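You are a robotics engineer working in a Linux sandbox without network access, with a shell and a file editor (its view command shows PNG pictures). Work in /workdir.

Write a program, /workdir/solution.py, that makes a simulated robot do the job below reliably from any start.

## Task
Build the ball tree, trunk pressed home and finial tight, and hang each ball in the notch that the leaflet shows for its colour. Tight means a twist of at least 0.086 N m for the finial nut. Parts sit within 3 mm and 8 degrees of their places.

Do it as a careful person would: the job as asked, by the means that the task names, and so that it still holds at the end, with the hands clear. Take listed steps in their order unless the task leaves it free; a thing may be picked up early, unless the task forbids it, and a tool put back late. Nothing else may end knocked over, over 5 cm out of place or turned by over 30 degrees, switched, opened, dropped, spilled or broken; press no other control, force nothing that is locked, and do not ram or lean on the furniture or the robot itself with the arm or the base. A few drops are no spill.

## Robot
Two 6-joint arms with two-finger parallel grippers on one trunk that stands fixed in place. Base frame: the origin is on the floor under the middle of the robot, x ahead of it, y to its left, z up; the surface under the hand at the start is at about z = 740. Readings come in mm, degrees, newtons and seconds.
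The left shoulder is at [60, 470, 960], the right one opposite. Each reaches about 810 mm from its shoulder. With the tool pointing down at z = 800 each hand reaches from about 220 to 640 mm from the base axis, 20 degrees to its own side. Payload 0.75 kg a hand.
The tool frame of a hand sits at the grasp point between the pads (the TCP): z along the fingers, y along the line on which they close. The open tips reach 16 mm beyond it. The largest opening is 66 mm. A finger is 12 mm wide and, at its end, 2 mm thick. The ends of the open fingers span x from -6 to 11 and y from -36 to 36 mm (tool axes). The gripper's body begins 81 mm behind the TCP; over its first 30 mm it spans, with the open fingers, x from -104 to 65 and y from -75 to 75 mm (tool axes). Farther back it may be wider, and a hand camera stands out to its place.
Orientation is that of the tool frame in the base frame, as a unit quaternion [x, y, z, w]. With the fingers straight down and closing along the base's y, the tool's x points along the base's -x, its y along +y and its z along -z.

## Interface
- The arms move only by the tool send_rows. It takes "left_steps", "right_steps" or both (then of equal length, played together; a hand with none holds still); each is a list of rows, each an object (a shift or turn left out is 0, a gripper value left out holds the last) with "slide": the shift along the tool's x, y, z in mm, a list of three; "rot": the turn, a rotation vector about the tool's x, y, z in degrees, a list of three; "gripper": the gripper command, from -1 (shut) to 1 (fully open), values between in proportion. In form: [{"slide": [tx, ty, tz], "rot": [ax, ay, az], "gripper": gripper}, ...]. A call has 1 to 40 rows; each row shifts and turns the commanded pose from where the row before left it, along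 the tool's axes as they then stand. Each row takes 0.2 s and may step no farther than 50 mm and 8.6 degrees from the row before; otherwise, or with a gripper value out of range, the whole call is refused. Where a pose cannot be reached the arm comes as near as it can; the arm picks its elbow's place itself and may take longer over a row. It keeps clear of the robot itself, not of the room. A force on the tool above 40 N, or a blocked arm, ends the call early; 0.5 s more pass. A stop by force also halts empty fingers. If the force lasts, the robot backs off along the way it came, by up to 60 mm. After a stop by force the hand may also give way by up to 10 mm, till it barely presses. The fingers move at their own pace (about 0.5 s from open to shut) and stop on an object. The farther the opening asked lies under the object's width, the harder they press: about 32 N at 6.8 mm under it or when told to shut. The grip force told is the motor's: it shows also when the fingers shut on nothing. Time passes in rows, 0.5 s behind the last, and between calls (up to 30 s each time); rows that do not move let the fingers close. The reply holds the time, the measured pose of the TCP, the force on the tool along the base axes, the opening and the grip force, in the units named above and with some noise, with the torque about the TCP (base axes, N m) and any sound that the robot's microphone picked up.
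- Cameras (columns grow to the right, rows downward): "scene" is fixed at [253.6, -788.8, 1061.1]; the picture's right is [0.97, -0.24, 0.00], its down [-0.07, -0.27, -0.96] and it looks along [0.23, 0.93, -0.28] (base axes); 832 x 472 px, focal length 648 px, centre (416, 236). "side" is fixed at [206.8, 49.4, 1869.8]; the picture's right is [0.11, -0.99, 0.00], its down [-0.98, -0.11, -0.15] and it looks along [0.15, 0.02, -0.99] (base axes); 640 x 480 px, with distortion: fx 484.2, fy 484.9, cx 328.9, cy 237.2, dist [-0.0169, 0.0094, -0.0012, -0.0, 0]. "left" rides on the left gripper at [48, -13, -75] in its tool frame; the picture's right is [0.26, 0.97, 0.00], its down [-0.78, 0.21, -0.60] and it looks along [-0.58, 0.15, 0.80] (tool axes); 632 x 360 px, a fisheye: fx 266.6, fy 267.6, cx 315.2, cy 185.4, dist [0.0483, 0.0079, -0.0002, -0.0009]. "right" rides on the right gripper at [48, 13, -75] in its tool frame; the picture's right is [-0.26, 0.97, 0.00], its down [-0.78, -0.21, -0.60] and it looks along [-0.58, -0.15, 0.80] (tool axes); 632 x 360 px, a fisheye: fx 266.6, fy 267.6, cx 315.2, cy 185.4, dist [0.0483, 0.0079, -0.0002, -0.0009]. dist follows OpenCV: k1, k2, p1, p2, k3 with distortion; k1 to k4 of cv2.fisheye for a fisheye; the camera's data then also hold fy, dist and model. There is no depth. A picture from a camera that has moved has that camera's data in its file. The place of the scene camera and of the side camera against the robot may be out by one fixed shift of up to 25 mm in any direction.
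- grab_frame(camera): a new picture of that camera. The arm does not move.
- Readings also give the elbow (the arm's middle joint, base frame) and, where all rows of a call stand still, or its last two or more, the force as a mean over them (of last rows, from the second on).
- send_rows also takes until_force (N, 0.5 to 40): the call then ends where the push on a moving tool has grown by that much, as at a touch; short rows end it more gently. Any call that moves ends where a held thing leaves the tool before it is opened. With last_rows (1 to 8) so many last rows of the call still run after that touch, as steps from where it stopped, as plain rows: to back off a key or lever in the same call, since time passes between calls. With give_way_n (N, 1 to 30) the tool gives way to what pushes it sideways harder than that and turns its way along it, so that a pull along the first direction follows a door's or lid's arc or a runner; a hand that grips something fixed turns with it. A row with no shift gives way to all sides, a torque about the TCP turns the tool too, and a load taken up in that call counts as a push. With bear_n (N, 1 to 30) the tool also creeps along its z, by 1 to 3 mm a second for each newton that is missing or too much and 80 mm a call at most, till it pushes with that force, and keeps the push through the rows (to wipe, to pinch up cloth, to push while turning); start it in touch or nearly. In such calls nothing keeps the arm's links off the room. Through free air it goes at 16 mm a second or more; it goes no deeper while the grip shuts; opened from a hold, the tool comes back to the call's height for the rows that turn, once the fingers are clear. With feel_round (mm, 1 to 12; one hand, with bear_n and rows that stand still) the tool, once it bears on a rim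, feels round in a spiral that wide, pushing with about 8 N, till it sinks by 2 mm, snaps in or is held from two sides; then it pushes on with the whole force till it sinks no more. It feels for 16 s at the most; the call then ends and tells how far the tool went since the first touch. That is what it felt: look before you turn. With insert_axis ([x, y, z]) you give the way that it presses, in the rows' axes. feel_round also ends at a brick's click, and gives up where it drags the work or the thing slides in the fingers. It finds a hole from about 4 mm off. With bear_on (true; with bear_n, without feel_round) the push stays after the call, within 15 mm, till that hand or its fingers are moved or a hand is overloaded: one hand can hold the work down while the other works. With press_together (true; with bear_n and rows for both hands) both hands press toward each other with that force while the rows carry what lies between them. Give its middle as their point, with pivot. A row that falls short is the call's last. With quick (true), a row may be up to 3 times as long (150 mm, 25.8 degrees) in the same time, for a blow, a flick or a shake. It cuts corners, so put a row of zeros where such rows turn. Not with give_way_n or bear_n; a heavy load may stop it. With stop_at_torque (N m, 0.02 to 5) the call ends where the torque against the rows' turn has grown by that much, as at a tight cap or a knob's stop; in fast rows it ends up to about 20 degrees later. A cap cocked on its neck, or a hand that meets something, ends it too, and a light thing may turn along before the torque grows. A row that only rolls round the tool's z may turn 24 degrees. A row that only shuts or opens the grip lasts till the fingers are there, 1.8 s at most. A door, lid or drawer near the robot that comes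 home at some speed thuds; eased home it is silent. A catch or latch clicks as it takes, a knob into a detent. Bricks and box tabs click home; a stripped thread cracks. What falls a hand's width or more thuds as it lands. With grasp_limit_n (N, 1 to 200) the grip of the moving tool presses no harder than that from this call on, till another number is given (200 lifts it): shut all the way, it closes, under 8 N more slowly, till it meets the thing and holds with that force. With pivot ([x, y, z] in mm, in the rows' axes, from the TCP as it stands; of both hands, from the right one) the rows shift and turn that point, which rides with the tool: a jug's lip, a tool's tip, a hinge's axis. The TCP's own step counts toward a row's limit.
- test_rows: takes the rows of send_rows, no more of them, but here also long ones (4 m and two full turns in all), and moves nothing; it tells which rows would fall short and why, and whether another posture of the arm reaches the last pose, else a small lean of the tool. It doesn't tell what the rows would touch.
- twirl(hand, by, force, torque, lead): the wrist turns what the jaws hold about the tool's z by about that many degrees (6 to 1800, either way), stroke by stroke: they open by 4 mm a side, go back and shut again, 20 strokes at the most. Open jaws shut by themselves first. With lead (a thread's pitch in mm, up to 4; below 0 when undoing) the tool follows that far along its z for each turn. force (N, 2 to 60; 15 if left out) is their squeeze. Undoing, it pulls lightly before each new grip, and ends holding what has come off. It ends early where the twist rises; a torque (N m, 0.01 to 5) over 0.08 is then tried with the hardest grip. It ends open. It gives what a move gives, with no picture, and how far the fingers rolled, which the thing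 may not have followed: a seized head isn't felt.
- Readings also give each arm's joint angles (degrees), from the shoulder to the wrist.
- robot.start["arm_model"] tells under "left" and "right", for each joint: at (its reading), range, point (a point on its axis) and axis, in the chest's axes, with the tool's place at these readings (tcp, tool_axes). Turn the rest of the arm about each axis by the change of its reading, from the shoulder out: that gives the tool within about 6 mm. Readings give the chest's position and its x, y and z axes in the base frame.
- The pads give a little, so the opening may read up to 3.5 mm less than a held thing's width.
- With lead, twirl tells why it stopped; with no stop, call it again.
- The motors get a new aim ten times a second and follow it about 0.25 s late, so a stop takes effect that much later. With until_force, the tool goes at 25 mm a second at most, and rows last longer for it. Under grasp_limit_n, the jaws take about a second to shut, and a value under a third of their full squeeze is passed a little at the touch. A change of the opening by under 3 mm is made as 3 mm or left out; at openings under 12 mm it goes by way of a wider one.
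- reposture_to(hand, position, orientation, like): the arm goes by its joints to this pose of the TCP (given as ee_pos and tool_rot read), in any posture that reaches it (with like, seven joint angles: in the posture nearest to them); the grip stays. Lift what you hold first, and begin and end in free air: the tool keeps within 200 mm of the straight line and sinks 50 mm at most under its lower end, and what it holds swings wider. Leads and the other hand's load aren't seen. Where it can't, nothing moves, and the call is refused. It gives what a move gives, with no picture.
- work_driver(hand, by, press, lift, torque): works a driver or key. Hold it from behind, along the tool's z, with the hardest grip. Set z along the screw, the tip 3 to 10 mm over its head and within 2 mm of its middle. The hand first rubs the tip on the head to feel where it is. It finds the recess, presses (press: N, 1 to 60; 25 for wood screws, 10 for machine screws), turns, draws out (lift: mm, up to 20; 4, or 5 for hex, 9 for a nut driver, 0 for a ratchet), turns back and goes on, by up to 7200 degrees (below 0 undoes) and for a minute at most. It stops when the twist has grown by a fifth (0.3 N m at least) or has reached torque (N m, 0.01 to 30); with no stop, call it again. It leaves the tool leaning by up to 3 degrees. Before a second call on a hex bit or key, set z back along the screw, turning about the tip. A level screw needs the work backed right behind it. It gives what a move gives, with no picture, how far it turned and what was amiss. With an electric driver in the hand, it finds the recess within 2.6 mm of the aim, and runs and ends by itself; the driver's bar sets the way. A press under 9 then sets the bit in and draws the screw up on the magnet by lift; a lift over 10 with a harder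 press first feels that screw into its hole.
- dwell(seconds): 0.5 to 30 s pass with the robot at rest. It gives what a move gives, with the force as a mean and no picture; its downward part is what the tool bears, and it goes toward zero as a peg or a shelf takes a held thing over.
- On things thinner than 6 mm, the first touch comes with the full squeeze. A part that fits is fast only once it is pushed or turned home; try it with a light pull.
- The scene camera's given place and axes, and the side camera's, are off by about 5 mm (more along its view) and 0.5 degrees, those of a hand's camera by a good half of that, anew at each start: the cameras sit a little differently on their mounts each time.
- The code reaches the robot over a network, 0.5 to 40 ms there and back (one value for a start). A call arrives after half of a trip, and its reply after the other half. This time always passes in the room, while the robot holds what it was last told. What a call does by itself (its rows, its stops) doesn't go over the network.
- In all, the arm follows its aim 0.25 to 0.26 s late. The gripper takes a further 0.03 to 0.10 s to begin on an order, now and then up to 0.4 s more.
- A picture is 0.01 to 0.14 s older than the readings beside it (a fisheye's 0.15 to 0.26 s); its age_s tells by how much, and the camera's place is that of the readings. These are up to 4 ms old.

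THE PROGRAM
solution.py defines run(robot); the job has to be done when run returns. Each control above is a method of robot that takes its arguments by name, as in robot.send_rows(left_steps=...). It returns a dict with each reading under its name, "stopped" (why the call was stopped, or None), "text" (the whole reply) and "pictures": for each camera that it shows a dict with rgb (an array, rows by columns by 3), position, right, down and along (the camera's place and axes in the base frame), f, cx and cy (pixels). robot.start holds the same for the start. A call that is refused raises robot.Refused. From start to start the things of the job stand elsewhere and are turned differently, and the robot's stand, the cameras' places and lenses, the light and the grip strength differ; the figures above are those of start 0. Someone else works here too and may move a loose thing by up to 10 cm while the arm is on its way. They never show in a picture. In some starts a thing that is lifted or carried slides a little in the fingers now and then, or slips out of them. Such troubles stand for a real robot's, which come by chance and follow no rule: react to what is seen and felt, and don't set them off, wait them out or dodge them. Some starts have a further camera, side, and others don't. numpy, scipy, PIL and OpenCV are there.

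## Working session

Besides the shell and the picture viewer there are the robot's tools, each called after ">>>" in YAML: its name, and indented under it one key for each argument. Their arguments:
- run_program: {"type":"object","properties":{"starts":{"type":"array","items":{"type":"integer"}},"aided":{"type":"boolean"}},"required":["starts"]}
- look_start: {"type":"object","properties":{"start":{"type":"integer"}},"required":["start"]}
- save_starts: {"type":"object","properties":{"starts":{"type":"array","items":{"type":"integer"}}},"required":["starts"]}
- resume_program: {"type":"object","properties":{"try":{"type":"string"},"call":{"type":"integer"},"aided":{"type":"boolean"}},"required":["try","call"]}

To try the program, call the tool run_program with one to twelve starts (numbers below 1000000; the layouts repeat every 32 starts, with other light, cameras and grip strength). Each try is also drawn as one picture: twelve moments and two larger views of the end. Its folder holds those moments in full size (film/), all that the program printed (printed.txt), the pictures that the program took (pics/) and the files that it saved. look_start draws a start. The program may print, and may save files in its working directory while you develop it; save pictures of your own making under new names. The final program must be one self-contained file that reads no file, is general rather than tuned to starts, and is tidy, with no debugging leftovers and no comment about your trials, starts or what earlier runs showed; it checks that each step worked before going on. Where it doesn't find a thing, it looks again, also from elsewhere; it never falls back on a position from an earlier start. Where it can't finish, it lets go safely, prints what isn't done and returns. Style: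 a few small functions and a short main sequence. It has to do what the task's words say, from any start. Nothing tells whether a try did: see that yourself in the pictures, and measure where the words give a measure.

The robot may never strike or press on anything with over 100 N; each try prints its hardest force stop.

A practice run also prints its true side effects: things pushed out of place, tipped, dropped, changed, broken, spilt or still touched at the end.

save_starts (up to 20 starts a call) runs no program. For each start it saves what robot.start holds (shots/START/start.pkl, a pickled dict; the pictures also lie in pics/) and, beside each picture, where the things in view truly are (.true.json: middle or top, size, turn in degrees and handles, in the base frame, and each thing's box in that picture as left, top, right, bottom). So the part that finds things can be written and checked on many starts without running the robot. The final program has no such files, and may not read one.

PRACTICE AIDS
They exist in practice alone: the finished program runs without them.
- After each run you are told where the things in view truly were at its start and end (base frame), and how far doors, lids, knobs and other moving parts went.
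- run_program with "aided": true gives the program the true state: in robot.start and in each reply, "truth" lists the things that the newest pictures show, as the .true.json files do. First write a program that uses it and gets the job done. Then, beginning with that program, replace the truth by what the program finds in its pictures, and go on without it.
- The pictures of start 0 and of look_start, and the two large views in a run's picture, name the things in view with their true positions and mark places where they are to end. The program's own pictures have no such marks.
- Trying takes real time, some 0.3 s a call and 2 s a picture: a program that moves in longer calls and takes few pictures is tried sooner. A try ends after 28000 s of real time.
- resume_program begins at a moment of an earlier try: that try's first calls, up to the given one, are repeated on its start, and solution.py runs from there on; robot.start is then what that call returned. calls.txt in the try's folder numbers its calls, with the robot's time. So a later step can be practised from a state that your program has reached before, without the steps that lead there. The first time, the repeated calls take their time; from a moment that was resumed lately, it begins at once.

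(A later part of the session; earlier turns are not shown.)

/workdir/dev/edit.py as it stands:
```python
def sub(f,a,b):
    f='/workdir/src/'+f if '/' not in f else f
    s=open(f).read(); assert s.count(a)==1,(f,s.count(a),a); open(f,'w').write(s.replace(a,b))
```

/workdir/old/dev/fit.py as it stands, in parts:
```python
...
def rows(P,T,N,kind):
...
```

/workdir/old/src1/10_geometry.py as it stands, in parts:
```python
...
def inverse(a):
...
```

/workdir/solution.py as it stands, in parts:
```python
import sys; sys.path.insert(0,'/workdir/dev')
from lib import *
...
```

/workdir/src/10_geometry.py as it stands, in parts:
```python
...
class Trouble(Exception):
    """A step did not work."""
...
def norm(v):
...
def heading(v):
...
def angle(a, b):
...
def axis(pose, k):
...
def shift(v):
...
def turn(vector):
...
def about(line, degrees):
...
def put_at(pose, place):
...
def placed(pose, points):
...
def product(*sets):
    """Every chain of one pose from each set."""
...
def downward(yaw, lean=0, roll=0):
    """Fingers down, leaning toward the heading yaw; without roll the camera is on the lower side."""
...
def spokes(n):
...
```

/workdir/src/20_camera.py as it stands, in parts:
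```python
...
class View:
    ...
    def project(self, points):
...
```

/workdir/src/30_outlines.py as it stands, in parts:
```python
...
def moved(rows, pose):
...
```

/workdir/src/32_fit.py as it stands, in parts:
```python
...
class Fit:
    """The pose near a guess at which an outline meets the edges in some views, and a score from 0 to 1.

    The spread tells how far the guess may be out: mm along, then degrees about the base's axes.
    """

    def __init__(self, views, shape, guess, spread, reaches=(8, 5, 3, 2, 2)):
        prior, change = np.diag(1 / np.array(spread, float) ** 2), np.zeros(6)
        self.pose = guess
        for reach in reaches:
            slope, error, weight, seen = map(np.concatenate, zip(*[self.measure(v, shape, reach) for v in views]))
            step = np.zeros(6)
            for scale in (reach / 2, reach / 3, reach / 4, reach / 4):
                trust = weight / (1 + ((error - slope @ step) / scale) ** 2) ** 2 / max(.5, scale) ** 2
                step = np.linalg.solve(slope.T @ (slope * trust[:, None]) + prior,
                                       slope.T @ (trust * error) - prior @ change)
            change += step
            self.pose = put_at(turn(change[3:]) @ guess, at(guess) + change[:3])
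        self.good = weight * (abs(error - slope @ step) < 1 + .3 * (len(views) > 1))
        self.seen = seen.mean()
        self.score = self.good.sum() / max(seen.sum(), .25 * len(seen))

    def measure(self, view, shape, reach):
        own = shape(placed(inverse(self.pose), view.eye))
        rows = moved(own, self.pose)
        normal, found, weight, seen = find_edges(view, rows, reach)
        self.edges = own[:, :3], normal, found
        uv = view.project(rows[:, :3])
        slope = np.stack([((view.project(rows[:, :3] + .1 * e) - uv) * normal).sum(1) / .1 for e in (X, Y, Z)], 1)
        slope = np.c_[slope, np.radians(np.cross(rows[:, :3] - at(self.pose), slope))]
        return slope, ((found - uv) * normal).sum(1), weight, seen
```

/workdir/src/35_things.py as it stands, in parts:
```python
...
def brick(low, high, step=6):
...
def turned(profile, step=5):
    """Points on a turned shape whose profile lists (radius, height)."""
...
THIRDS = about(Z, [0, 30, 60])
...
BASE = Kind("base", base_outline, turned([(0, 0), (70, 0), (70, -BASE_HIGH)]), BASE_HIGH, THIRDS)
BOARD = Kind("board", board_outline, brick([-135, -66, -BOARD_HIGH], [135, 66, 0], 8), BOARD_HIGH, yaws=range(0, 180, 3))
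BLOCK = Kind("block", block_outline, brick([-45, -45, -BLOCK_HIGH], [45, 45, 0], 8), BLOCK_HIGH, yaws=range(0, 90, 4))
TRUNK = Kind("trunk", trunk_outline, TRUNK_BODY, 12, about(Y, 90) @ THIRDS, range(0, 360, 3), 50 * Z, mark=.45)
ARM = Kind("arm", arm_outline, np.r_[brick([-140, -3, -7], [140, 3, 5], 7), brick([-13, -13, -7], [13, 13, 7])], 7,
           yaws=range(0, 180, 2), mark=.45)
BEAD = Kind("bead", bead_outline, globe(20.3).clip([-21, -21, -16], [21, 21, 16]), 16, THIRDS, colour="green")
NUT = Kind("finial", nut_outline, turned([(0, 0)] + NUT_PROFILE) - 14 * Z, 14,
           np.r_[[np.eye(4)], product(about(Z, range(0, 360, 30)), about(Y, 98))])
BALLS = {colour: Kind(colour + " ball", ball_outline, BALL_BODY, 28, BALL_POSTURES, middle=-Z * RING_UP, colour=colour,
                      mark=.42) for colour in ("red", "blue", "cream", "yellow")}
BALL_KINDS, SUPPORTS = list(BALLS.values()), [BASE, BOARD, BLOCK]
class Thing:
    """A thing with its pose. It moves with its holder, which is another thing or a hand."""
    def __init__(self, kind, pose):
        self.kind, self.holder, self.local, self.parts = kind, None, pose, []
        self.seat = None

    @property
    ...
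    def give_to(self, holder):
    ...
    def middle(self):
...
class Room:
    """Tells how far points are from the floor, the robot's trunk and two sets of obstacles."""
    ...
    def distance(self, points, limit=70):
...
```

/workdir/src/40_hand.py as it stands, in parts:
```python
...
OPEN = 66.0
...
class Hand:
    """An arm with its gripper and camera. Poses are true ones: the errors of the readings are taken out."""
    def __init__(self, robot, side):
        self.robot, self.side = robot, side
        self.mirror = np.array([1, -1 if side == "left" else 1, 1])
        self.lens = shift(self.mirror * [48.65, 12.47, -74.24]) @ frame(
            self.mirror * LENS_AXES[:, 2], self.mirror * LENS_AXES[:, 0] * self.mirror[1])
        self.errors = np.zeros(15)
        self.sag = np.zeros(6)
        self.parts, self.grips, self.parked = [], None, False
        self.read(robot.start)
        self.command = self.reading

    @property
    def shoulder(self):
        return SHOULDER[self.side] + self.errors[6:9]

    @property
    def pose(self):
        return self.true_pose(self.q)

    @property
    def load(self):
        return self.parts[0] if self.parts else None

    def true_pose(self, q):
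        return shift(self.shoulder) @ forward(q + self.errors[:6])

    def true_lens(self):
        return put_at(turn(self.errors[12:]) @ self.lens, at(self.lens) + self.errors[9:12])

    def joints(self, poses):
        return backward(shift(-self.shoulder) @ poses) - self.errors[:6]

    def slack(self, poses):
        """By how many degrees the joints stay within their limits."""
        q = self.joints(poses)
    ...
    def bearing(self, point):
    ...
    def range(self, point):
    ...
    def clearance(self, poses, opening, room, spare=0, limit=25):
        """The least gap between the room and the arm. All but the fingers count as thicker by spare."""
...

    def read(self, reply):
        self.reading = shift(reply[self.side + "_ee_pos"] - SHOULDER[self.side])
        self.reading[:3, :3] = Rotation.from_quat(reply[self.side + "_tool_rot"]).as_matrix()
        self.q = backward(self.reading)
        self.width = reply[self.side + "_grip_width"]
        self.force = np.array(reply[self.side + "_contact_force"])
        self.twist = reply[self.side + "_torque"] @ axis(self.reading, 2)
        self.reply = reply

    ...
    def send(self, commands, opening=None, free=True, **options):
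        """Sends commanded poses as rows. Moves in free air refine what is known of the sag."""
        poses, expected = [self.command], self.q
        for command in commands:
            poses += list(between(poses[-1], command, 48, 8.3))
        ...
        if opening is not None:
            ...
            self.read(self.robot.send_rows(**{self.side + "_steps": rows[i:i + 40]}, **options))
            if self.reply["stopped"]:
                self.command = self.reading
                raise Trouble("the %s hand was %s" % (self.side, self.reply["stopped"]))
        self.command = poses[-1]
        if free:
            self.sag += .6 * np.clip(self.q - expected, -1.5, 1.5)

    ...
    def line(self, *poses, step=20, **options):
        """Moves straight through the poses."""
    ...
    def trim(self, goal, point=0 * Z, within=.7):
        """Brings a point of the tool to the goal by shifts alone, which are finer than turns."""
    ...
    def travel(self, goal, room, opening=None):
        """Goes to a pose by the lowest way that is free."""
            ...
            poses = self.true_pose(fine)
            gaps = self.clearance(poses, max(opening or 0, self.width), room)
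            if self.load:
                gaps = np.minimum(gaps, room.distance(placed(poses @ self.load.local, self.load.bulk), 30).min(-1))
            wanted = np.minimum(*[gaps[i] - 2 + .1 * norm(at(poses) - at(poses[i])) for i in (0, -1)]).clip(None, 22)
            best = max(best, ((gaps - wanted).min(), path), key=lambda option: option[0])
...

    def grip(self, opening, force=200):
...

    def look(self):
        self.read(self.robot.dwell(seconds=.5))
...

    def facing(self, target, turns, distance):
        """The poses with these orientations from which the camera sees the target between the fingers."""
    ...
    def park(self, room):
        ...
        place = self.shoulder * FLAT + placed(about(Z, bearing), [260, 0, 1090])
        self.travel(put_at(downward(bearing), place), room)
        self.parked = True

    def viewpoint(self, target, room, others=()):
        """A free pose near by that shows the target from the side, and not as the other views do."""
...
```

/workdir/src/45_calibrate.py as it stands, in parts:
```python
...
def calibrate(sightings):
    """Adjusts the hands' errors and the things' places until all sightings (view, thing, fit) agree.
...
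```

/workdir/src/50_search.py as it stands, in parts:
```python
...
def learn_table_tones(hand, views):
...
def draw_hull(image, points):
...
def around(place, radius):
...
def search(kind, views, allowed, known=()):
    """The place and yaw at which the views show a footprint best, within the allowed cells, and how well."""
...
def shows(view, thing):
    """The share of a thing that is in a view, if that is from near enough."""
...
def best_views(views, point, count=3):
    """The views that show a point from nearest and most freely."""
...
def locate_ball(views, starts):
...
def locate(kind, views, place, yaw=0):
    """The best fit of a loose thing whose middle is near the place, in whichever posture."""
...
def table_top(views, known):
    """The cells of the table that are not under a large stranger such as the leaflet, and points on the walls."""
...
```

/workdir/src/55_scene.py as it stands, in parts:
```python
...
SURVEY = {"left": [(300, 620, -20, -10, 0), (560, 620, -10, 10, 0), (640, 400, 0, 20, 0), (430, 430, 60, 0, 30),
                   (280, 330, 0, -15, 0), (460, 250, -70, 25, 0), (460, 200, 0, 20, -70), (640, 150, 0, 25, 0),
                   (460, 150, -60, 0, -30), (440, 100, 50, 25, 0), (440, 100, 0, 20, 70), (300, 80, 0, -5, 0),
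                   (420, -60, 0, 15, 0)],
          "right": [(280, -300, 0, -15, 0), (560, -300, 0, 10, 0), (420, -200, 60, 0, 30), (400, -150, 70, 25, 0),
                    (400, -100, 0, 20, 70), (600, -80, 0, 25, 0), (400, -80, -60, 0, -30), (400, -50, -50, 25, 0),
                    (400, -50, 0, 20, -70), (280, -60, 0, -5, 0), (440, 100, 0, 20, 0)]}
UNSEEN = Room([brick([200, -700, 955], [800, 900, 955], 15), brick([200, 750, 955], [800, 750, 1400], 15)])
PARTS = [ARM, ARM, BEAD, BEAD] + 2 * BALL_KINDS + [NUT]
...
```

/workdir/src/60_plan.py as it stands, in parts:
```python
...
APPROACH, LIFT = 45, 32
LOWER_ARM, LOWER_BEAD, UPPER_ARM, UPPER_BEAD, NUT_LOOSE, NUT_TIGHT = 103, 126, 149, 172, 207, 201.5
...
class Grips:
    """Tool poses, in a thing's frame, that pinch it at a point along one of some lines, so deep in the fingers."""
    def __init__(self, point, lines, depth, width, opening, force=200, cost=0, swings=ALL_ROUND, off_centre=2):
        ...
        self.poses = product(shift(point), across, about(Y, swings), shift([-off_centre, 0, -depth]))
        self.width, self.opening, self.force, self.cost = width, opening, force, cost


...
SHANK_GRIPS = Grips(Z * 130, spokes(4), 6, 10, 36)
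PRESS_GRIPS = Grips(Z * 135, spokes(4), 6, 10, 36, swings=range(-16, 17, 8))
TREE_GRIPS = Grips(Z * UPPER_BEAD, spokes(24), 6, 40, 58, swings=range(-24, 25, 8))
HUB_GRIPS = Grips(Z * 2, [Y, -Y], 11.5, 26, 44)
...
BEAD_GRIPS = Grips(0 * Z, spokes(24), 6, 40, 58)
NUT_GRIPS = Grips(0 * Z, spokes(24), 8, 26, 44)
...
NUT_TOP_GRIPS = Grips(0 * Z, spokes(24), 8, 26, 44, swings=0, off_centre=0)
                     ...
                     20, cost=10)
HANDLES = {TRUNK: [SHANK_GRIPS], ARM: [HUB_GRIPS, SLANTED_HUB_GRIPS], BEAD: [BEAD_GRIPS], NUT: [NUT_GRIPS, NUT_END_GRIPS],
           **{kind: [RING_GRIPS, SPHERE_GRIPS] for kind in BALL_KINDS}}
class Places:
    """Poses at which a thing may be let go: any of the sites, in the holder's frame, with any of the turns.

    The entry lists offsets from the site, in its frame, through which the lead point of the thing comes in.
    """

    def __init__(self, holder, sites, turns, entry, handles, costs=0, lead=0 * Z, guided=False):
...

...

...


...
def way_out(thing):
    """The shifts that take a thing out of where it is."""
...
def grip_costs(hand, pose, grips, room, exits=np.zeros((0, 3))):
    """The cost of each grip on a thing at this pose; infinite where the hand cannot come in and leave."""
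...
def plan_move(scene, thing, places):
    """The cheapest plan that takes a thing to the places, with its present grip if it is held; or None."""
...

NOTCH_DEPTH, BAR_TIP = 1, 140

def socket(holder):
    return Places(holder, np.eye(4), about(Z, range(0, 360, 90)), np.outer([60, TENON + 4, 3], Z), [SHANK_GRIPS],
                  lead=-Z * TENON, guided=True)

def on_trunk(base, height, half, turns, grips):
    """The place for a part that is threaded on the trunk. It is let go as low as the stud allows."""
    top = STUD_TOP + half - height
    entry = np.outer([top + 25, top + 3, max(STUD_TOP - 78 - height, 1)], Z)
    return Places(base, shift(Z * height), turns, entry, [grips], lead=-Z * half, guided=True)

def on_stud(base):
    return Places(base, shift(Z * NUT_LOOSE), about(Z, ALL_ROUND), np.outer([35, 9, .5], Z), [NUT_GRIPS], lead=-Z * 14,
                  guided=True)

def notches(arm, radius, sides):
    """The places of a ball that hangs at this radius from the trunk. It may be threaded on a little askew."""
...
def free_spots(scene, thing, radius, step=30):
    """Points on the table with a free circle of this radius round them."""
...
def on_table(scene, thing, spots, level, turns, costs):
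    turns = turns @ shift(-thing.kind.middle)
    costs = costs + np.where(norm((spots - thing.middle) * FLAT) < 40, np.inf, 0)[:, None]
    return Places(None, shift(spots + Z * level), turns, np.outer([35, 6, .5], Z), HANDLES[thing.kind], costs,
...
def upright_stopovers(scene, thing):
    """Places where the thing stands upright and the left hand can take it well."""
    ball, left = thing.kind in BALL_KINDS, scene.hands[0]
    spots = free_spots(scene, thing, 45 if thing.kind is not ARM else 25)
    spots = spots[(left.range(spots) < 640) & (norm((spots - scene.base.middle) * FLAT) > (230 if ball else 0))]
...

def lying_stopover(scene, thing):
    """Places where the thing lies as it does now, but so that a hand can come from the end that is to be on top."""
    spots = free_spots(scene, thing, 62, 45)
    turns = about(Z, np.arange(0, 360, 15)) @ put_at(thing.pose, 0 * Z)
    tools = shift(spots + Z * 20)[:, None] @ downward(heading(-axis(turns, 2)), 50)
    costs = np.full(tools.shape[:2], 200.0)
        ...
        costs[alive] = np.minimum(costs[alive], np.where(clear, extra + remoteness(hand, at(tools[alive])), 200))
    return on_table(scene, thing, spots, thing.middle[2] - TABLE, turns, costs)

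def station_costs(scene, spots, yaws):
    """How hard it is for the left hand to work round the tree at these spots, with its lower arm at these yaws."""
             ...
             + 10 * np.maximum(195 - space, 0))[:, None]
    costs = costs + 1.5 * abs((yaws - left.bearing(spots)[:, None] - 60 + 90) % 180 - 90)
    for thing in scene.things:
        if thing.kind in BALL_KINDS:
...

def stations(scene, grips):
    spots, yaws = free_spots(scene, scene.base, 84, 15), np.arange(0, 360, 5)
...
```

```bash
cd /workdir; cat > /tmp/e.py <<'EOF'
import sys; sys.path.insert(0,'/workdir/dev')
from edit import sub
# ---- Fit with a pivot
sub('32_fit.py','''    The spread tells how far the guess may be out: mm along, then degrees about the base's axes.
    """

    def __init__(self, views, shape, guess, spread, reaches=(8, 5, 3, 2, 2)):
        prior, change = np.diag(1 / np.array(spread, float) ** 2), np.zeros(6)
        self.pose = guess
''','''    The spread tells how far the guess may be out: mm along, then degrees about the axes of the pivot.
    """

    def __init__(self, views, shape, guess, spread, reaches=(8, 5, 3, 2, 2), pivot=None):
        prior, change = np.diag(1 / np.array(spread, float) ** 2), np.zeros(6)
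        self.pose, self.pivot = guess, shift(at(guess)) if pivot is None else pivot
''')
sub('32_fit.py','self.pose = put_at(turn(change[3:]) @ guess, at(guess) + change[:3])','self.pose = self.pivot @ shift(change[:3]) @ turn(change[3:]) @ inverse(self.pivot) @ guess')
sub('32_fit.py','''        slope = np.stack([((view.project(rows[:, :3] + .1 * e) - uv) * normal).sum(1) / .1 for e in (X, Y, Z)], 1)
        slope = np.c_[slope, np.radians(np.cross(rows[:, :3] - at(self.pose), slope))]
''','''        slope = np.stack([((view.project(rows[:, :3] + .1 * axis(self.pivot, k)) - uv) * normal).sum(1) / .1
                          for k in range(3)], 1)
        slope = np.c_[slope, np.radians(np.cross(placed(inverse(self.pivot), rows[:, :3]), slope))]
''')
# ---- things
sub('35_things.py','about(Y, 90) @ THIRDS, range(0, 360, 3)','about(Y, 90), range(0, 360, 3)')
sub('35_things.py','''        self.seat = None
''','''        self.seat, self.rest = None, pose
''')
sub('35_things.py','''    @property
    def points(self):''','''    @property
    def root(self):
        return self.holder.root if isinstance(self.holder, Thing) else self

    def outline(self, eye):
        """The outline of the thing with its parts, but without the balls, which swing."""
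        parts = [moved(part.outline(placed(inverse(part.local), eye)), part.local)
                 for part in self.parts if part.kind not in BALL_KINDS]
        return np.concatenate([self.kind.shape(eye)] + parts)

    def level(self):
        """Sets a support flat on the table."""
        self.pose = shift(at(self.pose) * FLAT + Z * (TABLE + self.kind.level)) @ about(Z, heading(axis(self.pose, 0)))

    @property
    def points(self):''')
# ---- hand
sub('40_hand.py','''    def read(self, reply):''','''    def gaps(self, poses, opening, room):
        """The least gap between the room and the arm with its load."""
        gaps = self.clearance(poses, opening, room)
        if self.load:
            gaps = np.minimum(gaps, room.distance(placed(poses @ self.load.local, self.load.bulk), 30).min(-1))
        return gaps

    def read(self, reply):''')
sub('40_hand.py','''            gaps = self.clearance(poses, max(opening or 0, self.width), room)
            if self.load:
                gaps = np.minimum(gaps, room.distance(placed(poses @ self.load.local, self.load.bulk), 30).min(-1))
''','''            gaps = self.gaps(poses, max(opening or 0, self.width), room)
''')
sub('40_hand.py','''            if self.reply["stopped"]:
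                self.command = self.reading
                raise Trouble("the %s hand was %s" % (self.side, self.reply["stopped"]))
''','''            if self.reply["stopped"]:
                self.command = self.reading
                if "until_force" in options:
                    return
                raise Trouble("the %s hand stopped: %s" % (self.side, self.reply["stopped"]))
''')
sub('40_hand.py','''        self.parts, self.grips, self.parked = [], None, False
''','''        self.parts, self.grips, self.parked, self.table_tones = [], None, False, None
''')
sub('40_hand.py','''    def look(self):''','''    def release(self, opening):
        self.grip(opening)
        if self.load:
            self.load.give_to(None)

    def look(self):''')
sub('40_hand.py','''        self.travel(put_at(downward(bearing), place), room)
''','''        self.travel(put_at(downward(bearing), place), room)
''')
# ---- plan
sub('60_plan.py','''        self.width, self.opening, self.force, self.cost = width, opening, force, cost
''','''        self.point, self.width, self.opening, self.force, self.cost = point, width, opening, force, cost
''')
sub('60_plan.py','''TREE_GRIPS = Grips(Z * UPPER_BEAD,''','''SHALLOW_SHANK_GRIPS = Grips(Z * 110, spokes(4), 12, 10, 36, cost=30)
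SHANK_TOP_GRIPS = Grips(Z * 175, spokes(4), 6, 10, 36, swings=range(-32, 33, 8))
TREE_GRIPS = Grips(Z * UPPER_BEAD,''')
sub('60_plan.py','TRUNK: [SHANK_GRIPS]','TRUNK: [SHANK_GRIPS, SHALLOW_SHANK_GRIPS]')
sub('60_plan.py','''    The entry lists offsets from the site, in its frame, through which the lead point of the thing comes in.
''','''    The entry lists offsets from the site, in its frame, through which the lead point of the thing comes in.
    If it is guided, the holder leads the thing from the second offset on.
''')
sub('60_plan.py','np.outer([60, TENON + 4, 3], Z), [SHANK_GRIPS],','np.outer([55, TENON + 4, TENON - 7, 3], Z), HANDLES[TRUNK],')
sub('60_plan.py','''    top = STUD_TOP + half - height
    entry = np.outer([top + 25, top + 3, max(STUD_TOP - 78 - height, 1)], Z)
''','''    lows = np.array([STUD_TOP + 25, STUD_TOP + 3, SHANK_TOP - 7, max(STUD_TOP - 82, height - half + 1)])
    entry = np.outer(lows + half - height, Z)
''')
sub('60_plan.py','np.outer([35, 9, .5], Z), [NUT_GRIPS], lead=-Z * 14,\n                  guided=True)','np.outer([35, 9, -.5], Z), [NUT_TOP_GRIPS],\n                  lead=-Z * 14, guided=True)')
sub('60_plan.py','''    turns = about(Z, np.arange(0, 360, 15)) @ put_at(thing.pose, 0 * Z)
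''','''    turns = about(Z, np.arange(0, 360, 15)) @ put_at(thing.rest, 0 * Z)
''')
sub('60_plan.py','return on_table(scene, thing, spots, thing.middle[2] - TABLE, turns, costs)','return [on_table(scene, thing, spots, placed(thing.rest, thing.kind.middle)[2] - TABLE, turns, costs)]')
sub('60_plan.py','def lying_stopover(scene, thing):','def lying_stopovers(scene, thing):')
sub('60_plan.py','''    spots = free_spots(scene, thing, 62, 45)
''','''    if angle(axis(thing.rest, 2), Z) < 45:
        return []
    spots = free_spots(scene, thing, 62 if thing.kind is not TRUNK else 110, 45)
''')
sub('60_plan.py','''    ball, left = thing.kind in BALL_KINDS, scene.hands[0]
''','''    if thing.kind is TRUNK:
        return [socket(scene.block)]
    ball, left = thing.kind in BALL_KINDS, scene.hands[0]
''')
sub('60_plan.py','norm((spots - thing.middle) * FLAT) < 40','norm((spots - at(thing.rest)) * FLAT) < 40')
s=open('/workdir/src/60_plan.py').read()
a=s.index('def stations(')
s=s[:a]+'''def stations(scene, grips, farthest, inertia):
    """The places for the tree within this range of the left hand. Each mm away from where it is costs inertia."""
    here, yaws = scene.base.middle * FLAT + Z * TABLE, np.arange(0, 360, 5)
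    spots = np.r_[[here], free_spots(scene, scene.base, 84, 15)]
    spots = spots[scene.hands[0].range(spots) < farthest]
    costs = station_costs(scene, spots, yaws) + inertia * norm(spots - here)[:, None]
    return Places(None, shift(spots + Z * BASE_HIGH), about(Z, yaws), np.outer([20, 6, 0], Z), [grips],
                  np.where(costs < costs.min(initial=np.inf) + 80, costs, np.inf))


def cheapest_plan(scene, thing, choices):
    return min(filter(None, (plan_move(scene, thing, places) for places in choices)), key=lambda plan: plan.cost,
               default=None)


def next_move(scene, thing, goals):
    """A plan that takes a thing to one of the goals, or else to where it can be taken up better; or None."""
    return (cheapest_plan(scene, thing, goals) or cheapest_plan(scene, thing, upright_stopovers(scene, thing))
            or cheapest_plan(scene, thing, lying_stopovers(scene, thing)))
'''
s=s.replace('''    costs = costs + 1.5 * abs((yaws - left.bearing(spots)[:, None] - 60 + 90) % 180 - 90)
''','''    best = left.bearing(spots) + np.interp(left.range(spots), [450, 550], [60, 45])
    costs = costs + 1.5 * abs((yaws - best[:, None] + 90) % 180 - 90)
''')
open('/workdir/src/60_plan.py','w').write(s)
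# ---- scene
s=open('/workdir/src/55_scene.py').read()
a=s.index('UNSEEN = Room')
s=s[:a]+'''UNSEEN = [brick([200, -700, 955], [800, 900, 955], 15), brick([200, 750, 955], [800, 750, 1400], 15)]
PARTS = [ARM, ARM, BEAD, BEAD] + 2 * BALL_KINDS + [NUT]


def survey_views(hand, room, look):
    """Takes views of all the table that a hand can see, and parks it."""
    views = []
    for x, y, swing, lean, roll in SURVEY[hand.side]:
        target = np.array([x, y, TABLE])
        poses = hand.facing(target, downward(hand.bearing(target) + swing, lean, roll), np.arange(300, 500, 15.0))
        poses = poses[(hand.slack(poses) > 6) & (hand.gaps(poses, OPEN, room) > 20)]
        if len(poses):
            hand.travel(poses[0], room)
            views.append(look(hand))
    hand.park(room)
    return views


class Scene:
    """The hands and the things. The first views from above also calibrate the hands."""

    def __init__(self, hands):
        self.hands, self.things, self.stale = hands, [], False
        self.top = (GRID[..., 0] < 740) & (abs(GRID[..., 1] - 180) < 560)
        views = self.first_views()
        self.base, self.board = self.add(BASE, views), self.add(BOARD, views)
        calibrate([sighting for view in views for thing in self.things for sighting in self.glimpse(view, thing)])
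        for view in views:
            view.place()
        self.block = self.add(BLOCK, views)
        self.trunk = Thing(TRUNK, self.block.pose)
        self.trunk.give_to(self.block)
        self.things.append(self.trunk)
        self.top, self.walls = table_top(views, self.things)
        for kind in PARTS:
            self.add(kind, views)
        fits = [(view, thing, Fit([view], thing.kind.shape, thing.pose, [3, 3, 1, .5, .5, 2], (6, 4, 2, 2)))
                for view in views for thing in self.things if thing is not self.trunk and shows(view, thing) > .7]
        self.miss = calibrate([sighting for sighting in fits if sighting[2].score > .72])

    def first_views(self):
        views, room = [], Room(UNSEEN)
        for hand in self.hands:
            hand.line(shift(Z * 25) @ hand.pose)
            hand.park(room)
        for hand in self.hands:
            own = survey_views(hand, room, Hand.look)
            learn_table_tones(hand, own)
            views += own
        return views

    def add(self, kind, views):
        place, yaw, likeness = search(kind, views, self.top, self.things)
        if likeness < .25:
            raise Trouble("no %s is to be seen" % kind.name)
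        self.things.append(Thing(kind, locate(kind, best_views(views, place), place, yaw).pose))
        return self.things[-1]

    @staticmethod
    def glimpse(view, thing):
        """A sighting of a thing in a view whose place is only roughly known, or none."""
        if shows(view, thing) < .6:
            return []
        place, yaw, _ = search(thing.kind, [view], around(thing.middle, 70))
        fit = locate(thing.kind, [view], place, yaw)
        fit = Fit([view], thing.kind.shape, fit.pose, [9, 9, 9, 3, 3, 3])
        period = 90 if thing.kind is BASE else 180
        laps = np.round(heading(axis(inverse(thing.pose) @ fit.pose, 0)) / period)
        fit = Fit([view], thing.kind.shape, fit.pose @ about(Z, -laps * period), [3, 3, 3, 1, 1, 1], (3, 2))
        return [(view, thing, fit)] if fit.score > .7 and fit.seen > .6 else []

    def loose(self, *kinds):
        """The things of these kinds that are on the table, from the one nearest to the tree."""
        return sorted((thing for thing in self.things if thing.kind in kinds and not thing.holder),
                      key=lambda thing: norm(thing.middle - self.base.middle))

    def room(self, without=(), floor=TABLE, aim=None):
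        """The obstacles. Those that are large, on the tree or aimed at are known exactly."""
        things = [thing for thing in self.things if thing not in without and not thing.root.holder]
        exact = [thing for thing in things
                 if thing is aim or thing.kind in SUPPORTS or thing.holder and thing.kind not in BALL_KINDS]
        return Room([self.walls] + [thing.points for thing in things if thing not in exact],
                    [thing.points for thing in exact], floor)

    def make_way_for(self, hand):
        for other in self.hands:
            if other is not hand and not other.parked:
                other.park(self.room())

    def go(self, hand, pose, opening=None, aim=None):
        self.make_way_for(hand)
        hand.travel(pose, self.room(aim=aim), opening)
'''
open('/workdir/src/55_scene.py','w').write(s)
EOF
python3 /tmp/e.py
cat > src/70_look.py <<'EOF'


# ---------------------------------------------------------------- keeping track of things

WIDE = (14, 10, 7, 5, 3, 2, 2)


def refit_load(view, hand):
    """Finds how the load sits in the fingers, in which it may have slid or turned."""
    load, pivot = hand.load, put_at(hand.pose, placed(hand.load.pose, hand.grips.point))
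    firm, free = (Fit([view], load.outline, load.pose, spread, WIDE[1:], pivot)
                  for spread in ([2, .7, 2, .5, .7, .5], [3, .7, 3, 3, 8, 3]))
    best = free if free.score > firm.score + .06 else firm
    if best.score < load.kind.mark:
        slips = product(shift([X * 0, X * 6, X * -6, Z * 6, Z * 12]), about(Y, range(-60, 61, 12)))
        best = max((Fit([view], load.outline, pivot @ slip @ inverse(pivot) @ load.pose, [3, .7, 3, 3, 6, 3], WIDE[1:], pivot)
                    for slip in slips), key=lambda fit: fit.score + .001 * (load.tilt - angle(axis(fit.pose, 2), Z)))
    if best.score > load.kind.mark - .12:
        load.pose = best.pose


def look(hand):
    """A view in which the hand's load, if any, has been found and masked."""
    view = hand.look()
    if hand.load:
        if hand.width < hand.grips.width - 7:
            raise Trouble("the %s slipped out of the fingers" % hand.load.kind.name)
        refit_load(view, hand)
        for member in hand.load.family:
            draw_hull(view.hidden, view.project(member.points))
    return view


def sight(views, thing):
    """Corrects the pose of a thing, and of what it is part of. Tells whether it is where it should be."""
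    root = thing.root
    if root.kind in SUPPORTS:
        root.level()
    spread = [3, 3, 2, .6, .6, 2] if root.kind in SUPPORTS else [3, 3, 1.5, 2, 2, 5]
    fit = Fit(views, root.outline, root.pose, spread, WIDE)
    if fit.score < (.35 if root.parts else root.kind.mark - .1):
        return False
    root.pose = fit.pose
    if thing.kind is ARM and thing.holder:
        thing.pose = Fit(views, arm_outline, thing.pose, [.7, .7, .7, .5, .5, 3], WIDE).pose
    return True


def close_views(scene, point):
    """Two views of a point from different sides."""
    left, right = scene.hands
    hand, views = left if left.range(point) < max(640, right.range(point)) else right, []
    for _ in range(2):
        scene.go(hand, hand.viewpoint(point, scene.room(), views), OPEN)
        views.append(look(hand))
    return views


def fit_on_entry(views, thing):
    """The best fit of a thing at its seat or anywhere on its way in."""
    places, site = thing.seat
    offsets = np.r_[places.entry[1:], [0 * Z]]
    offsets = np.concatenate([np.linspace(a, b, int(norm(b - a) / 5) + 2) for a, b in zip(offsets, offsets[1:])])
    starts = put_at(thing.pose, placed(places.site(site), offsets))
    if thing.kind in BALL_KINDS:
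        return locate_ball(views, product(put_at(places.site(site), at(starts)), about(Z, [-15, 0, 15])))
    fits = [Fit(views, thing.kind.shape, start, [1, 1, 2, 2, 2, 4], WIDE[3:]) for start in starts]
    return max(fits, key=lambda fit: fit.score - .002 * norm(at(fit.pose) - at(places.site(site))))


def examine(scene, thing):
    """Finds the exact pose of a thing that is not held."""
    views = close_views(scene, thing.middle)
    if thing.holder or thing.kind in SUPPORTS:
        if not sight(views, thing.root):
            scene.stale = True
            raise Trouble("the %s is not where it was" % thing.root.kind.name)
        if not thing.seat:
            return
        fit = fit_on_entry(views, thing)
    else:
        along = axis(thing.pose, 2 if thing.kind is TRUNK else 0)
        fit = locate(thing.kind, views, thing.middle, heading(along) if thing.kind in (ARM, TRUNK) else 0)
    if fit.score < thing.kind.mark - .15 * bool(thing.seat):
        thing.give_to(None)
        thing.seat, scene.stale = None, True
        raise Trouble("the %s is not where it was" % thing.kind.name)
    thing.pose = thing.rest = fit.pose


def look_again(scene):
    """Surveys the table anew, since something has moved."""
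    views = []
    for hand in sorted(scene.hands, key=lambda hand: hand.parked):
        scene.make_way_for(hand)
        room = Room([scene.walls, brick([200, -700, 850], [800, 900, 850], 15)],
                    [thing.points for thing in scene.things if not thing.root.holder])
        views += survey_views(hand, room, look)
    known = []
    for thing in sorted(scene.things, key=lambda thing: thing.kind not in SUPPORTS):
        if thing.holder:
            continue
        if thing.kind not in SUPPORTS or not sight(best_views(views, thing.middle), thing):
            place, yaw, likeness = search(thing.kind, views, scene.top, known)
            if likeness > .25:
                thing.pose = thing.rest = locate(thing.kind, best_views(views, place), place, yaw).pose
        known += thing.family
    scene.stale = False
EOF
cat > src/80_moves.py <<'EOF'


# ---------------------------------------------------------------- taking and putting

def take(scene, thing, hand, grips, grip):
    """Closes a hand on a thing."""
    scene.go(hand, thing.pose @ grip @ shift(-Z * APPROACH), grips.opening, thing)
    if not sight([look(hand)], thing):
        raise Trouble("the %s is not where it was" % thing.kind.name)
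    for back in (20, 0):
        pose = thing.pose @ grip @ shift(-Z * back)
        hand.line(pose)
        hand.trim(at(pose))
    hand.grip(0, grips.force)
    if abs(hand.width - grips.width + 1) > 4.5:
        raise Trouble("the fingers missed the %s" % thing.kind.name)
    hand.grips = grips


def hold(hand, thing):
    """Notes that a thing is between the fingers, which have drawn it to their middle."""
    thing.rest = thing.pose
    thing.give_to(hand)
    thing.local = shift(-Y * placed(thing.local, hand.grips.point)) @ thing.local
    thing.seat = None


def pick(scene, thing, plan):
    hand = plan.hand
    take(scene, thing, hand, plan.grips, plan.grip)
    path = shift(way_out(thing)) @ hand.pose
    hold(hand, thing)
    hand.line(*path, step=10)
    look(hand)


def carry_to(plan, thing, offset, trim=True):
    """Moves the held thing straight to an offset from its place. Returns by how much its lead point is off."""
    hand, lead = plan.hand, plan.places.lead
    goal = plan.places.site(plan.site) @ shift(offset) @ plan.turn
    hand.line(goal @ inverse(thing.local), step=8, free=trim)
    if trim:
        hand.trim(placed(goal, lead), placed(thing.local, lead))
    return placed(thing.pose, lead) - placed(goal, lead)


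def wiggle(hand):
    """Rubs the load round while the command pushes it on."""
    command = hand.command
    circle = shift(np.concatenate([spokes(8) * radius for radius in (2, 4, 6)]))
    hand.send([*(circle @ put_at(about(Z, 4 * np.sin(np.arange(24))) @ command, at(command))), command], free=False)


def enter(scene, thing, plan, passed):
    """Takes the held thing along the entry, with a look at each free stop. The stops are noted as passed."""
    hand, places = plan.hand, plan.places
    for k, offset in enumerate(places.entry):
        guided = places.guided and k > 1
        lag = carry_to(plan, thing, offset, not guided)[2]
        if guided and lag > 3:
            wiggle(hand)
            if carry_to(plan, thing, offset, False)[2] > 3:
                raise Trouble("the %s is stuck" % thing.kind.name)
        if k < 2:
            view = look(hand)
            if places.holder and not sight([view], places.holder):
                scene.stale = True
                raise Trouble("the %s is not where it was" % places.holder.kind.name)
            carry_to(plan, thing, offset)
            passed.append(offset)


def put(scene, thing, plan):
    hand, places, passed = plan.hand, plan.places, []
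    scene.go(hand, places.site(plan.site) @ shift(places.entry[0]) @ plan.turn @ inverse(thing.local))
    try:
        enter(scene, thing, plan, passed)
    except Trouble:
        for offset in reversed(passed):
            carry_to(plan, thing, offset, False)
        raise
    hand.release(plan.grips.opening)
    thing.pose = thing.rest = places.site(plan.site) @ plan.turn
    back_off(hand)


def back_off(hand):
    hand.line(hand.pose @ shift(-Z * APPROACH), step=10)


def recover(scene):
    """Notes what has been dropped, and frees the empty hands."""
    for hand in scene.hands:
        if hand.load and hand.width < hand.grips.width - 7:
            load = hand.load
            hand.release(hand.grips.opening)
            load.pose, scene.stale = put_at(load.rest, at(load.pose) * FLAT + at(load.rest) * Z), True
        if not hand.load and not hand.parked:
            hand.release(max(hand.width, 44))
            if hand.clearance(hand.pose, hand.width, scene.room()) < 15:
                back_off(hand)


def persist(scene, step, tries=6):
    """Repeats a step until it tells that it is done, so long as it does not meet trouble too often."""
    for _ in range(4 * tries):
        try:
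            if scene.stale:
                look_again(scene)
            if step():
                return
        except Trouble as trouble:
            tries -= 1
            print("Trouble: %s." % trouble)
            recover(scene)
            if not tries:
                raise
    raise Trouble("no way to go on was found")


def seated(thing):
    return bool(thing.seat) and norm(at(thing.pose) - at(thing.seat[0].site(thing.seat[1]))) < 5


def move_once(scene, thing, plan, goals=()):
    """Makes the next move of a plan: takes the thing up, or puts it down."""
    if not thing.holder or thing.holder is not plan.hand:
        return pick(scene, thing, plan)
    put(scene, thing, plan)
    if plan.places.holder and (plan.places in goals or thing.kind is TRUNK):
        thing.give_to(plan.places.holder)
        thing.seat = plan.places, plan.site


def move_aside(scene, thing):
    """Moves the nearest loose neighbour that can be moved away from a thing."""
    for other in sorted(scene.loose(*PARTS), key=lambda other: norm(other.middle - thing.middle))[1:4]:
        if norm(other.middle - thing.middle) < 200 and next_move(scene, other, []):
            examine(scene, other)
            for _ in range(2):
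                plan = next_move(scene, other, [])
                if not plan:
                    raise Trouble("the %s is in the way" % other.kind.name)
                move_once(scene, other, plan)
            return
    raise Trouble("the hands cannot get at the %s" % thing.kind.name)


def bring(scene, thing, *goals):
    """Takes a thing to one of the goals, by way of stopovers if need be, and sees that it is there."""
    def step():
        if thing.holder not in scene.hands:
            examine(scene, thing)
            if seated(thing) and thing.seat[0] in goals:
                return True
        plan = next_move(scene, thing, goals)
        if plan:
            move_once(scene, thing, plan, goals)
        elif thing.holder in scene.hands:
            raise Trouble("there is no place for the %s" % thing.kind.name)
        else:
            move_aside(scene, thing)

    persist(scene, step)
    if thing.kind not in BALL_KINDS:
        yaw = heading(axis(thing.local, 0)) if thing.kind is ARM else 90 * round(heading(axis(thing.local, 0)) / 90)
        thing.local = thing.seat[0].sites[0] @ about(Z, yaw)
EOF
cat > src/90_job.py <<'EOF'


# ---------------------------------------------------------------- the job

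def take_in_place(scene, thing, grips):
    """Closes the left hand on a thing that stays where it is."""
    hand = scene.hands[0]
    costs = grip_costs(hand, thing.pose, grips, scene.room(aim=thing))
    if not np.isfinite(costs).any():
        raise Trouble("the hand cannot get at the %s" % thing.kind.name)
    take(scene, thing, hand, grips, grips.poses[costs.argmin()])
    return hand


def press_home(scene):
    """Presses the trunk into its socket. It is home if the base comes up with it."""
    base = scene.base
    hand = take_in_place(scene, base, PRESS_GRIPS)
    hand.send(shift(np.outer(np.arange(1, 41), -1.2 * Z)) @ hand.command, free=False, until_force=32)
    hold(hand, base)
    hand.line(shift(Z * 12) @ hand.pose, step=3, free=False)
    view = hand.look()
    fit = max((Fit([view], base_outline, pose, [2, 2, 3, 1, 1, 1], WIDE[2:]) for pose in (base.pose, base.rest)),
              key=lambda fit: fit.score)
    if norm(at(fit.pose) - at(base.pose)) > norm(at(fit.pose) - at(base.rest)):
        hand.line(shift(-Z * 10) @ hand.pose, step=3, free=False)
        hand.release(PRESS_GRIPS.opening)
        base.level()
        raise Trouble("the trunk is still loose")
    return True


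def move_tree(scene, grips, farthest, inertia=.03):
    """Moves the tree if there is a much better place for it."""
    base = scene.base

    def step():
        if not base.holder:
            examine(scene, base)
        places = stations(scene, grips, farthest, inertia)
        if not base.holder and scene.hands[0].range(base.middle) < farthest:
            now = station_costs(scene, base.middle[None], heading(axis(base.pose, 0))[None])
            if now < places.costs.min() + 25:
                return True
        plan = plan_move(scene, base, places)
        if not plan:
            raise Trouble("there is no place for the tree")
        move_once(scene, base, plan)
        return not base.holder

    persist(scene, step)


def screw_stroke(hand, nut, twists):
    """Turns the gripped nut on as far as the wrist goes, and notes the twists. Tells whether it is tight."""
    while hand.q[5] < JOINT_HIGH[5] - 25:
        hand.send([shift(-Z * 16 / 360) @ hand.command @ about(Z, 16)], free=False)
        twists.append(-hand.twist)
        rise = np.array(twists[-3:]) - np.median(twists[:12])
        if len(twists) > 12 and (rise.min() > .12 or rise[-2:].min() > .19):
            return True
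    return False


def tighten(scene, nut):
    """Screws the finial down stroke by stroke, with a slight push, until it holds well over the twist asked for."""
    hand, twists = take_in_place(scene, nut, NUT_TOP_GRIPS), []
    for _ in range(14):
        hand.grip(NUT_TOP_GRIPS.opening)
        hand.send([hand.command @ about(Z, (-150 - hand.q[5]) * k / 2) for k in (1, 2)], free=False)
        hand.trim(placed(nut.pose, Z * 8))
        hand.grip(0)
        if abs(hand.width - NUT_TOP_GRIPS.width + 1) > 4.5:
            raise Trouble("the fingers missed the finial")
        hand.send([shift(-Z * 3) @ hand.command], free=False)
        tight = screw_stroke(hand, nut, twists)
        nut.local = put_at(nut.local, Z * max(NUT_LOOSE - len(twists) * 16 / 360, NUT_TIGHT))
        if tight:
            hand.grip(NUT_TOP_GRIPS.opening)
            back_off(hand)
            return True
    raise Trouble("the finial does not get tight")


def build_tree(scene):
    """Builds the tree as the leaflet shows. Returns its lower and its upper arm."""
    base, quarters = scene.base, np.arange(0, 360, 90)
    persist(scene, lambda: examine(scene, base) or True)
    bring(scene, scene.trunk, socket(base))
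    persist(scene, lambda: press_home(scene))
    move_tree(scene, PRESS_GRIPS, 625, .5)
    lower = scene.loose(ARM)[0]
    bring(scene, lower, on_trunk(base, LOWER_ARM, HUB_HIGH / 2, about(Z, quarters[::2]), HUB_GRIPS))
    bring(scene, scene.loose(BEAD)[0], on_trunk(base, LOWER_BEAD, BEAD_HIGH / 2, about(Z, quarters), BEAD_GRIPS))
    upper = scene.loose(ARM)[0]
    bring(scene, upper, on_trunk(base, UPPER_ARM, HUB_HIGH / 2, about(Z, quarters[1::2]), HUB_GRIPS))
    move_tree(scene, SHANK_TOP_GRIPS, 510)
    bring(scene, scene.loose(BEAD)[0], on_trunk(base, UPPER_BEAD, BEAD_HIGH / 2, about(Z, quarters), BEAD_GRIPS))
    nut = scene.loose(NUT)[0]
    bring(scene, nut, on_stud(base))
    persist(scene, lambda: tighten(scene, nut))
    move_tree(scene, TREE_GRIPS, 510)
    return lower, upper


def hang_balls(scene, lower, upper):
    """Hangs the balls as the leaflet shows, the inner ones first."""
    for colour, arm, radius in (("red", lower, INNER), ("blue", upper, INNER),
                                ("cream", lower, OUTER), ("yellow", upper, OUTER)):
        free = [notches(arm, radius, [side]) for side in (0, 180)]
        while free:
            ball = scene.loose(BALLS[colour])[0]
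            bring(scene, ball, *free)
            free.remove(ball.seat[0])


def run(robot):
    hands = [Hand(robot, side) for side in SHOULDER]
    try:
        scene = Scene(hands)
        hang_balls(scene, *build_tree(scene))
        for hand in hands:
            hand.park(scene.room())
        print("The tree is built and all balls hang.")
    except Trouble as trouble:
        print("Not done: %s." % trouble)
EOF
sed -i 's/^NOTCH_DEPTH, BAR_TIP = 1, 140/INNER, OUTER, BAR_TIP, NOTCH_DEPTH = 70, 122, 140, 1/' src/60_plan.py
grep -n "twist\|torque" runs/01[6-9]*/solution.py runs/02[01]*/solution.py | cut -c1-250 | head -8; grep -h "tw" runs/019_start4/out.txt runs/018_start4/out.txt | tail -8 | cut -c1-200
```

```text
runs/016_start4/solution.py:6:    def tell(*a): say(*a,x.pose[0],x.force,np.round(x.reply['left_torque'],3).tolist(),'w',x.width,brief(robot.truth,'nut','trunk'),x.reply['text'].split('\n')[0][:100] if 'sound' in x.reply['text'] else '')
runs/016_start4/solution.py:23:    x.read(robot.twirl(hand='left',by=720,force=15,torque=.12,lead=1)); say(x.reply['text'][:500]); x.look(); tell('twirled')
runs/017_start4/solution.py:6:    def tell(*a): say(*a,x.pose[0],x.force,np.round(x.reply['left_torque'],3).tolist(),'w',x.width,brief(robot.truth,'nut','trunk'),x.reply['text'].split('\n')[0][:100] if 'sound' in x.reply['text'] else '')
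runs/017_start4/solution.py:23:    x.read(robot.twirl(hand='left',by=720,force=15,torque=.12,lead=1)); say(x.reply['text'][:500]); x.look(); tell('twirled')
runs/018_start4/solution.py:6:    def tell(*a): say(*a,x.pose[0],x.force,np.round(x.reply['left_torque'],3).tolist(),'w',x.width,brief(robot.truth,'nut','trunk','notched'))
runs/018_start4/solution.py:8:        t=time.time(); x.read(robot.twirl(hand='left',by=1800,force=15,torque=.12,lead=1)); q=x.reply
runs/019_start4/solution.py:6:    def tell(*a): say(*a,x.pose[0],x.force,np.round(x.reply['left_torque'],3).tolist(),'w',x.width,brief(robot.truth,'nut','trunk'))
runs/019_start4/solution.py:12:        t=time.time(); x.read(robot.twirl(hand='left',by=360,force=15,torque=tq,lead=1)); q=x.reply
[11] STOP the twist at the wrist rose to the torque asked for
[11] 532.3 28.013011693954468 ['time: 532.3', 'fingers rolled: 333.0', 'strokes: 5', 'stopped: the twist at the wrist rose to the torque asked for']
[13] twirled [482.1 309.  978.6] [-1.8  0.4 -0.2] [0.0, -0.09, -0.05] w 41.2 tree trunk [473 295 858] y130 t0; finial nut [473 295 977] y-107 t0; trunk block [449 605 753] y-116 t0
[16] twirled [481.8 308.9 977.7] [-1.5  0.8 -1. ] [-0.05, -0.06, 0.09] w 40.9 tree trunk [473 295 858] y130 t0; finial nut [473 295 976] y-110 t0; trunk block [449 605 753] y-116 t0
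[1] STOP the twist at the wrist rose to the torque asked for
[1] 476.2 35.593076944351196 {'stopped': 'the twist at the wrist rose to the torque asked for', 'time': 476.2, 'fingers rolled': 64.0, 'strokes': 2} ['time: 476.2', 'fingers rolled: 64.0', 'strokes: 2
[3] twirled [480.2 309.8 971.5] [-1.7  0.7 -0.1] [-0.01, -0.07, -0.04] w 66.0 notched arm [473 295 871] y-51 t0; notched arm [472 295 917] y39 t0; tree trunk [472 295 858] y130 t0; finial nut [472 295
```

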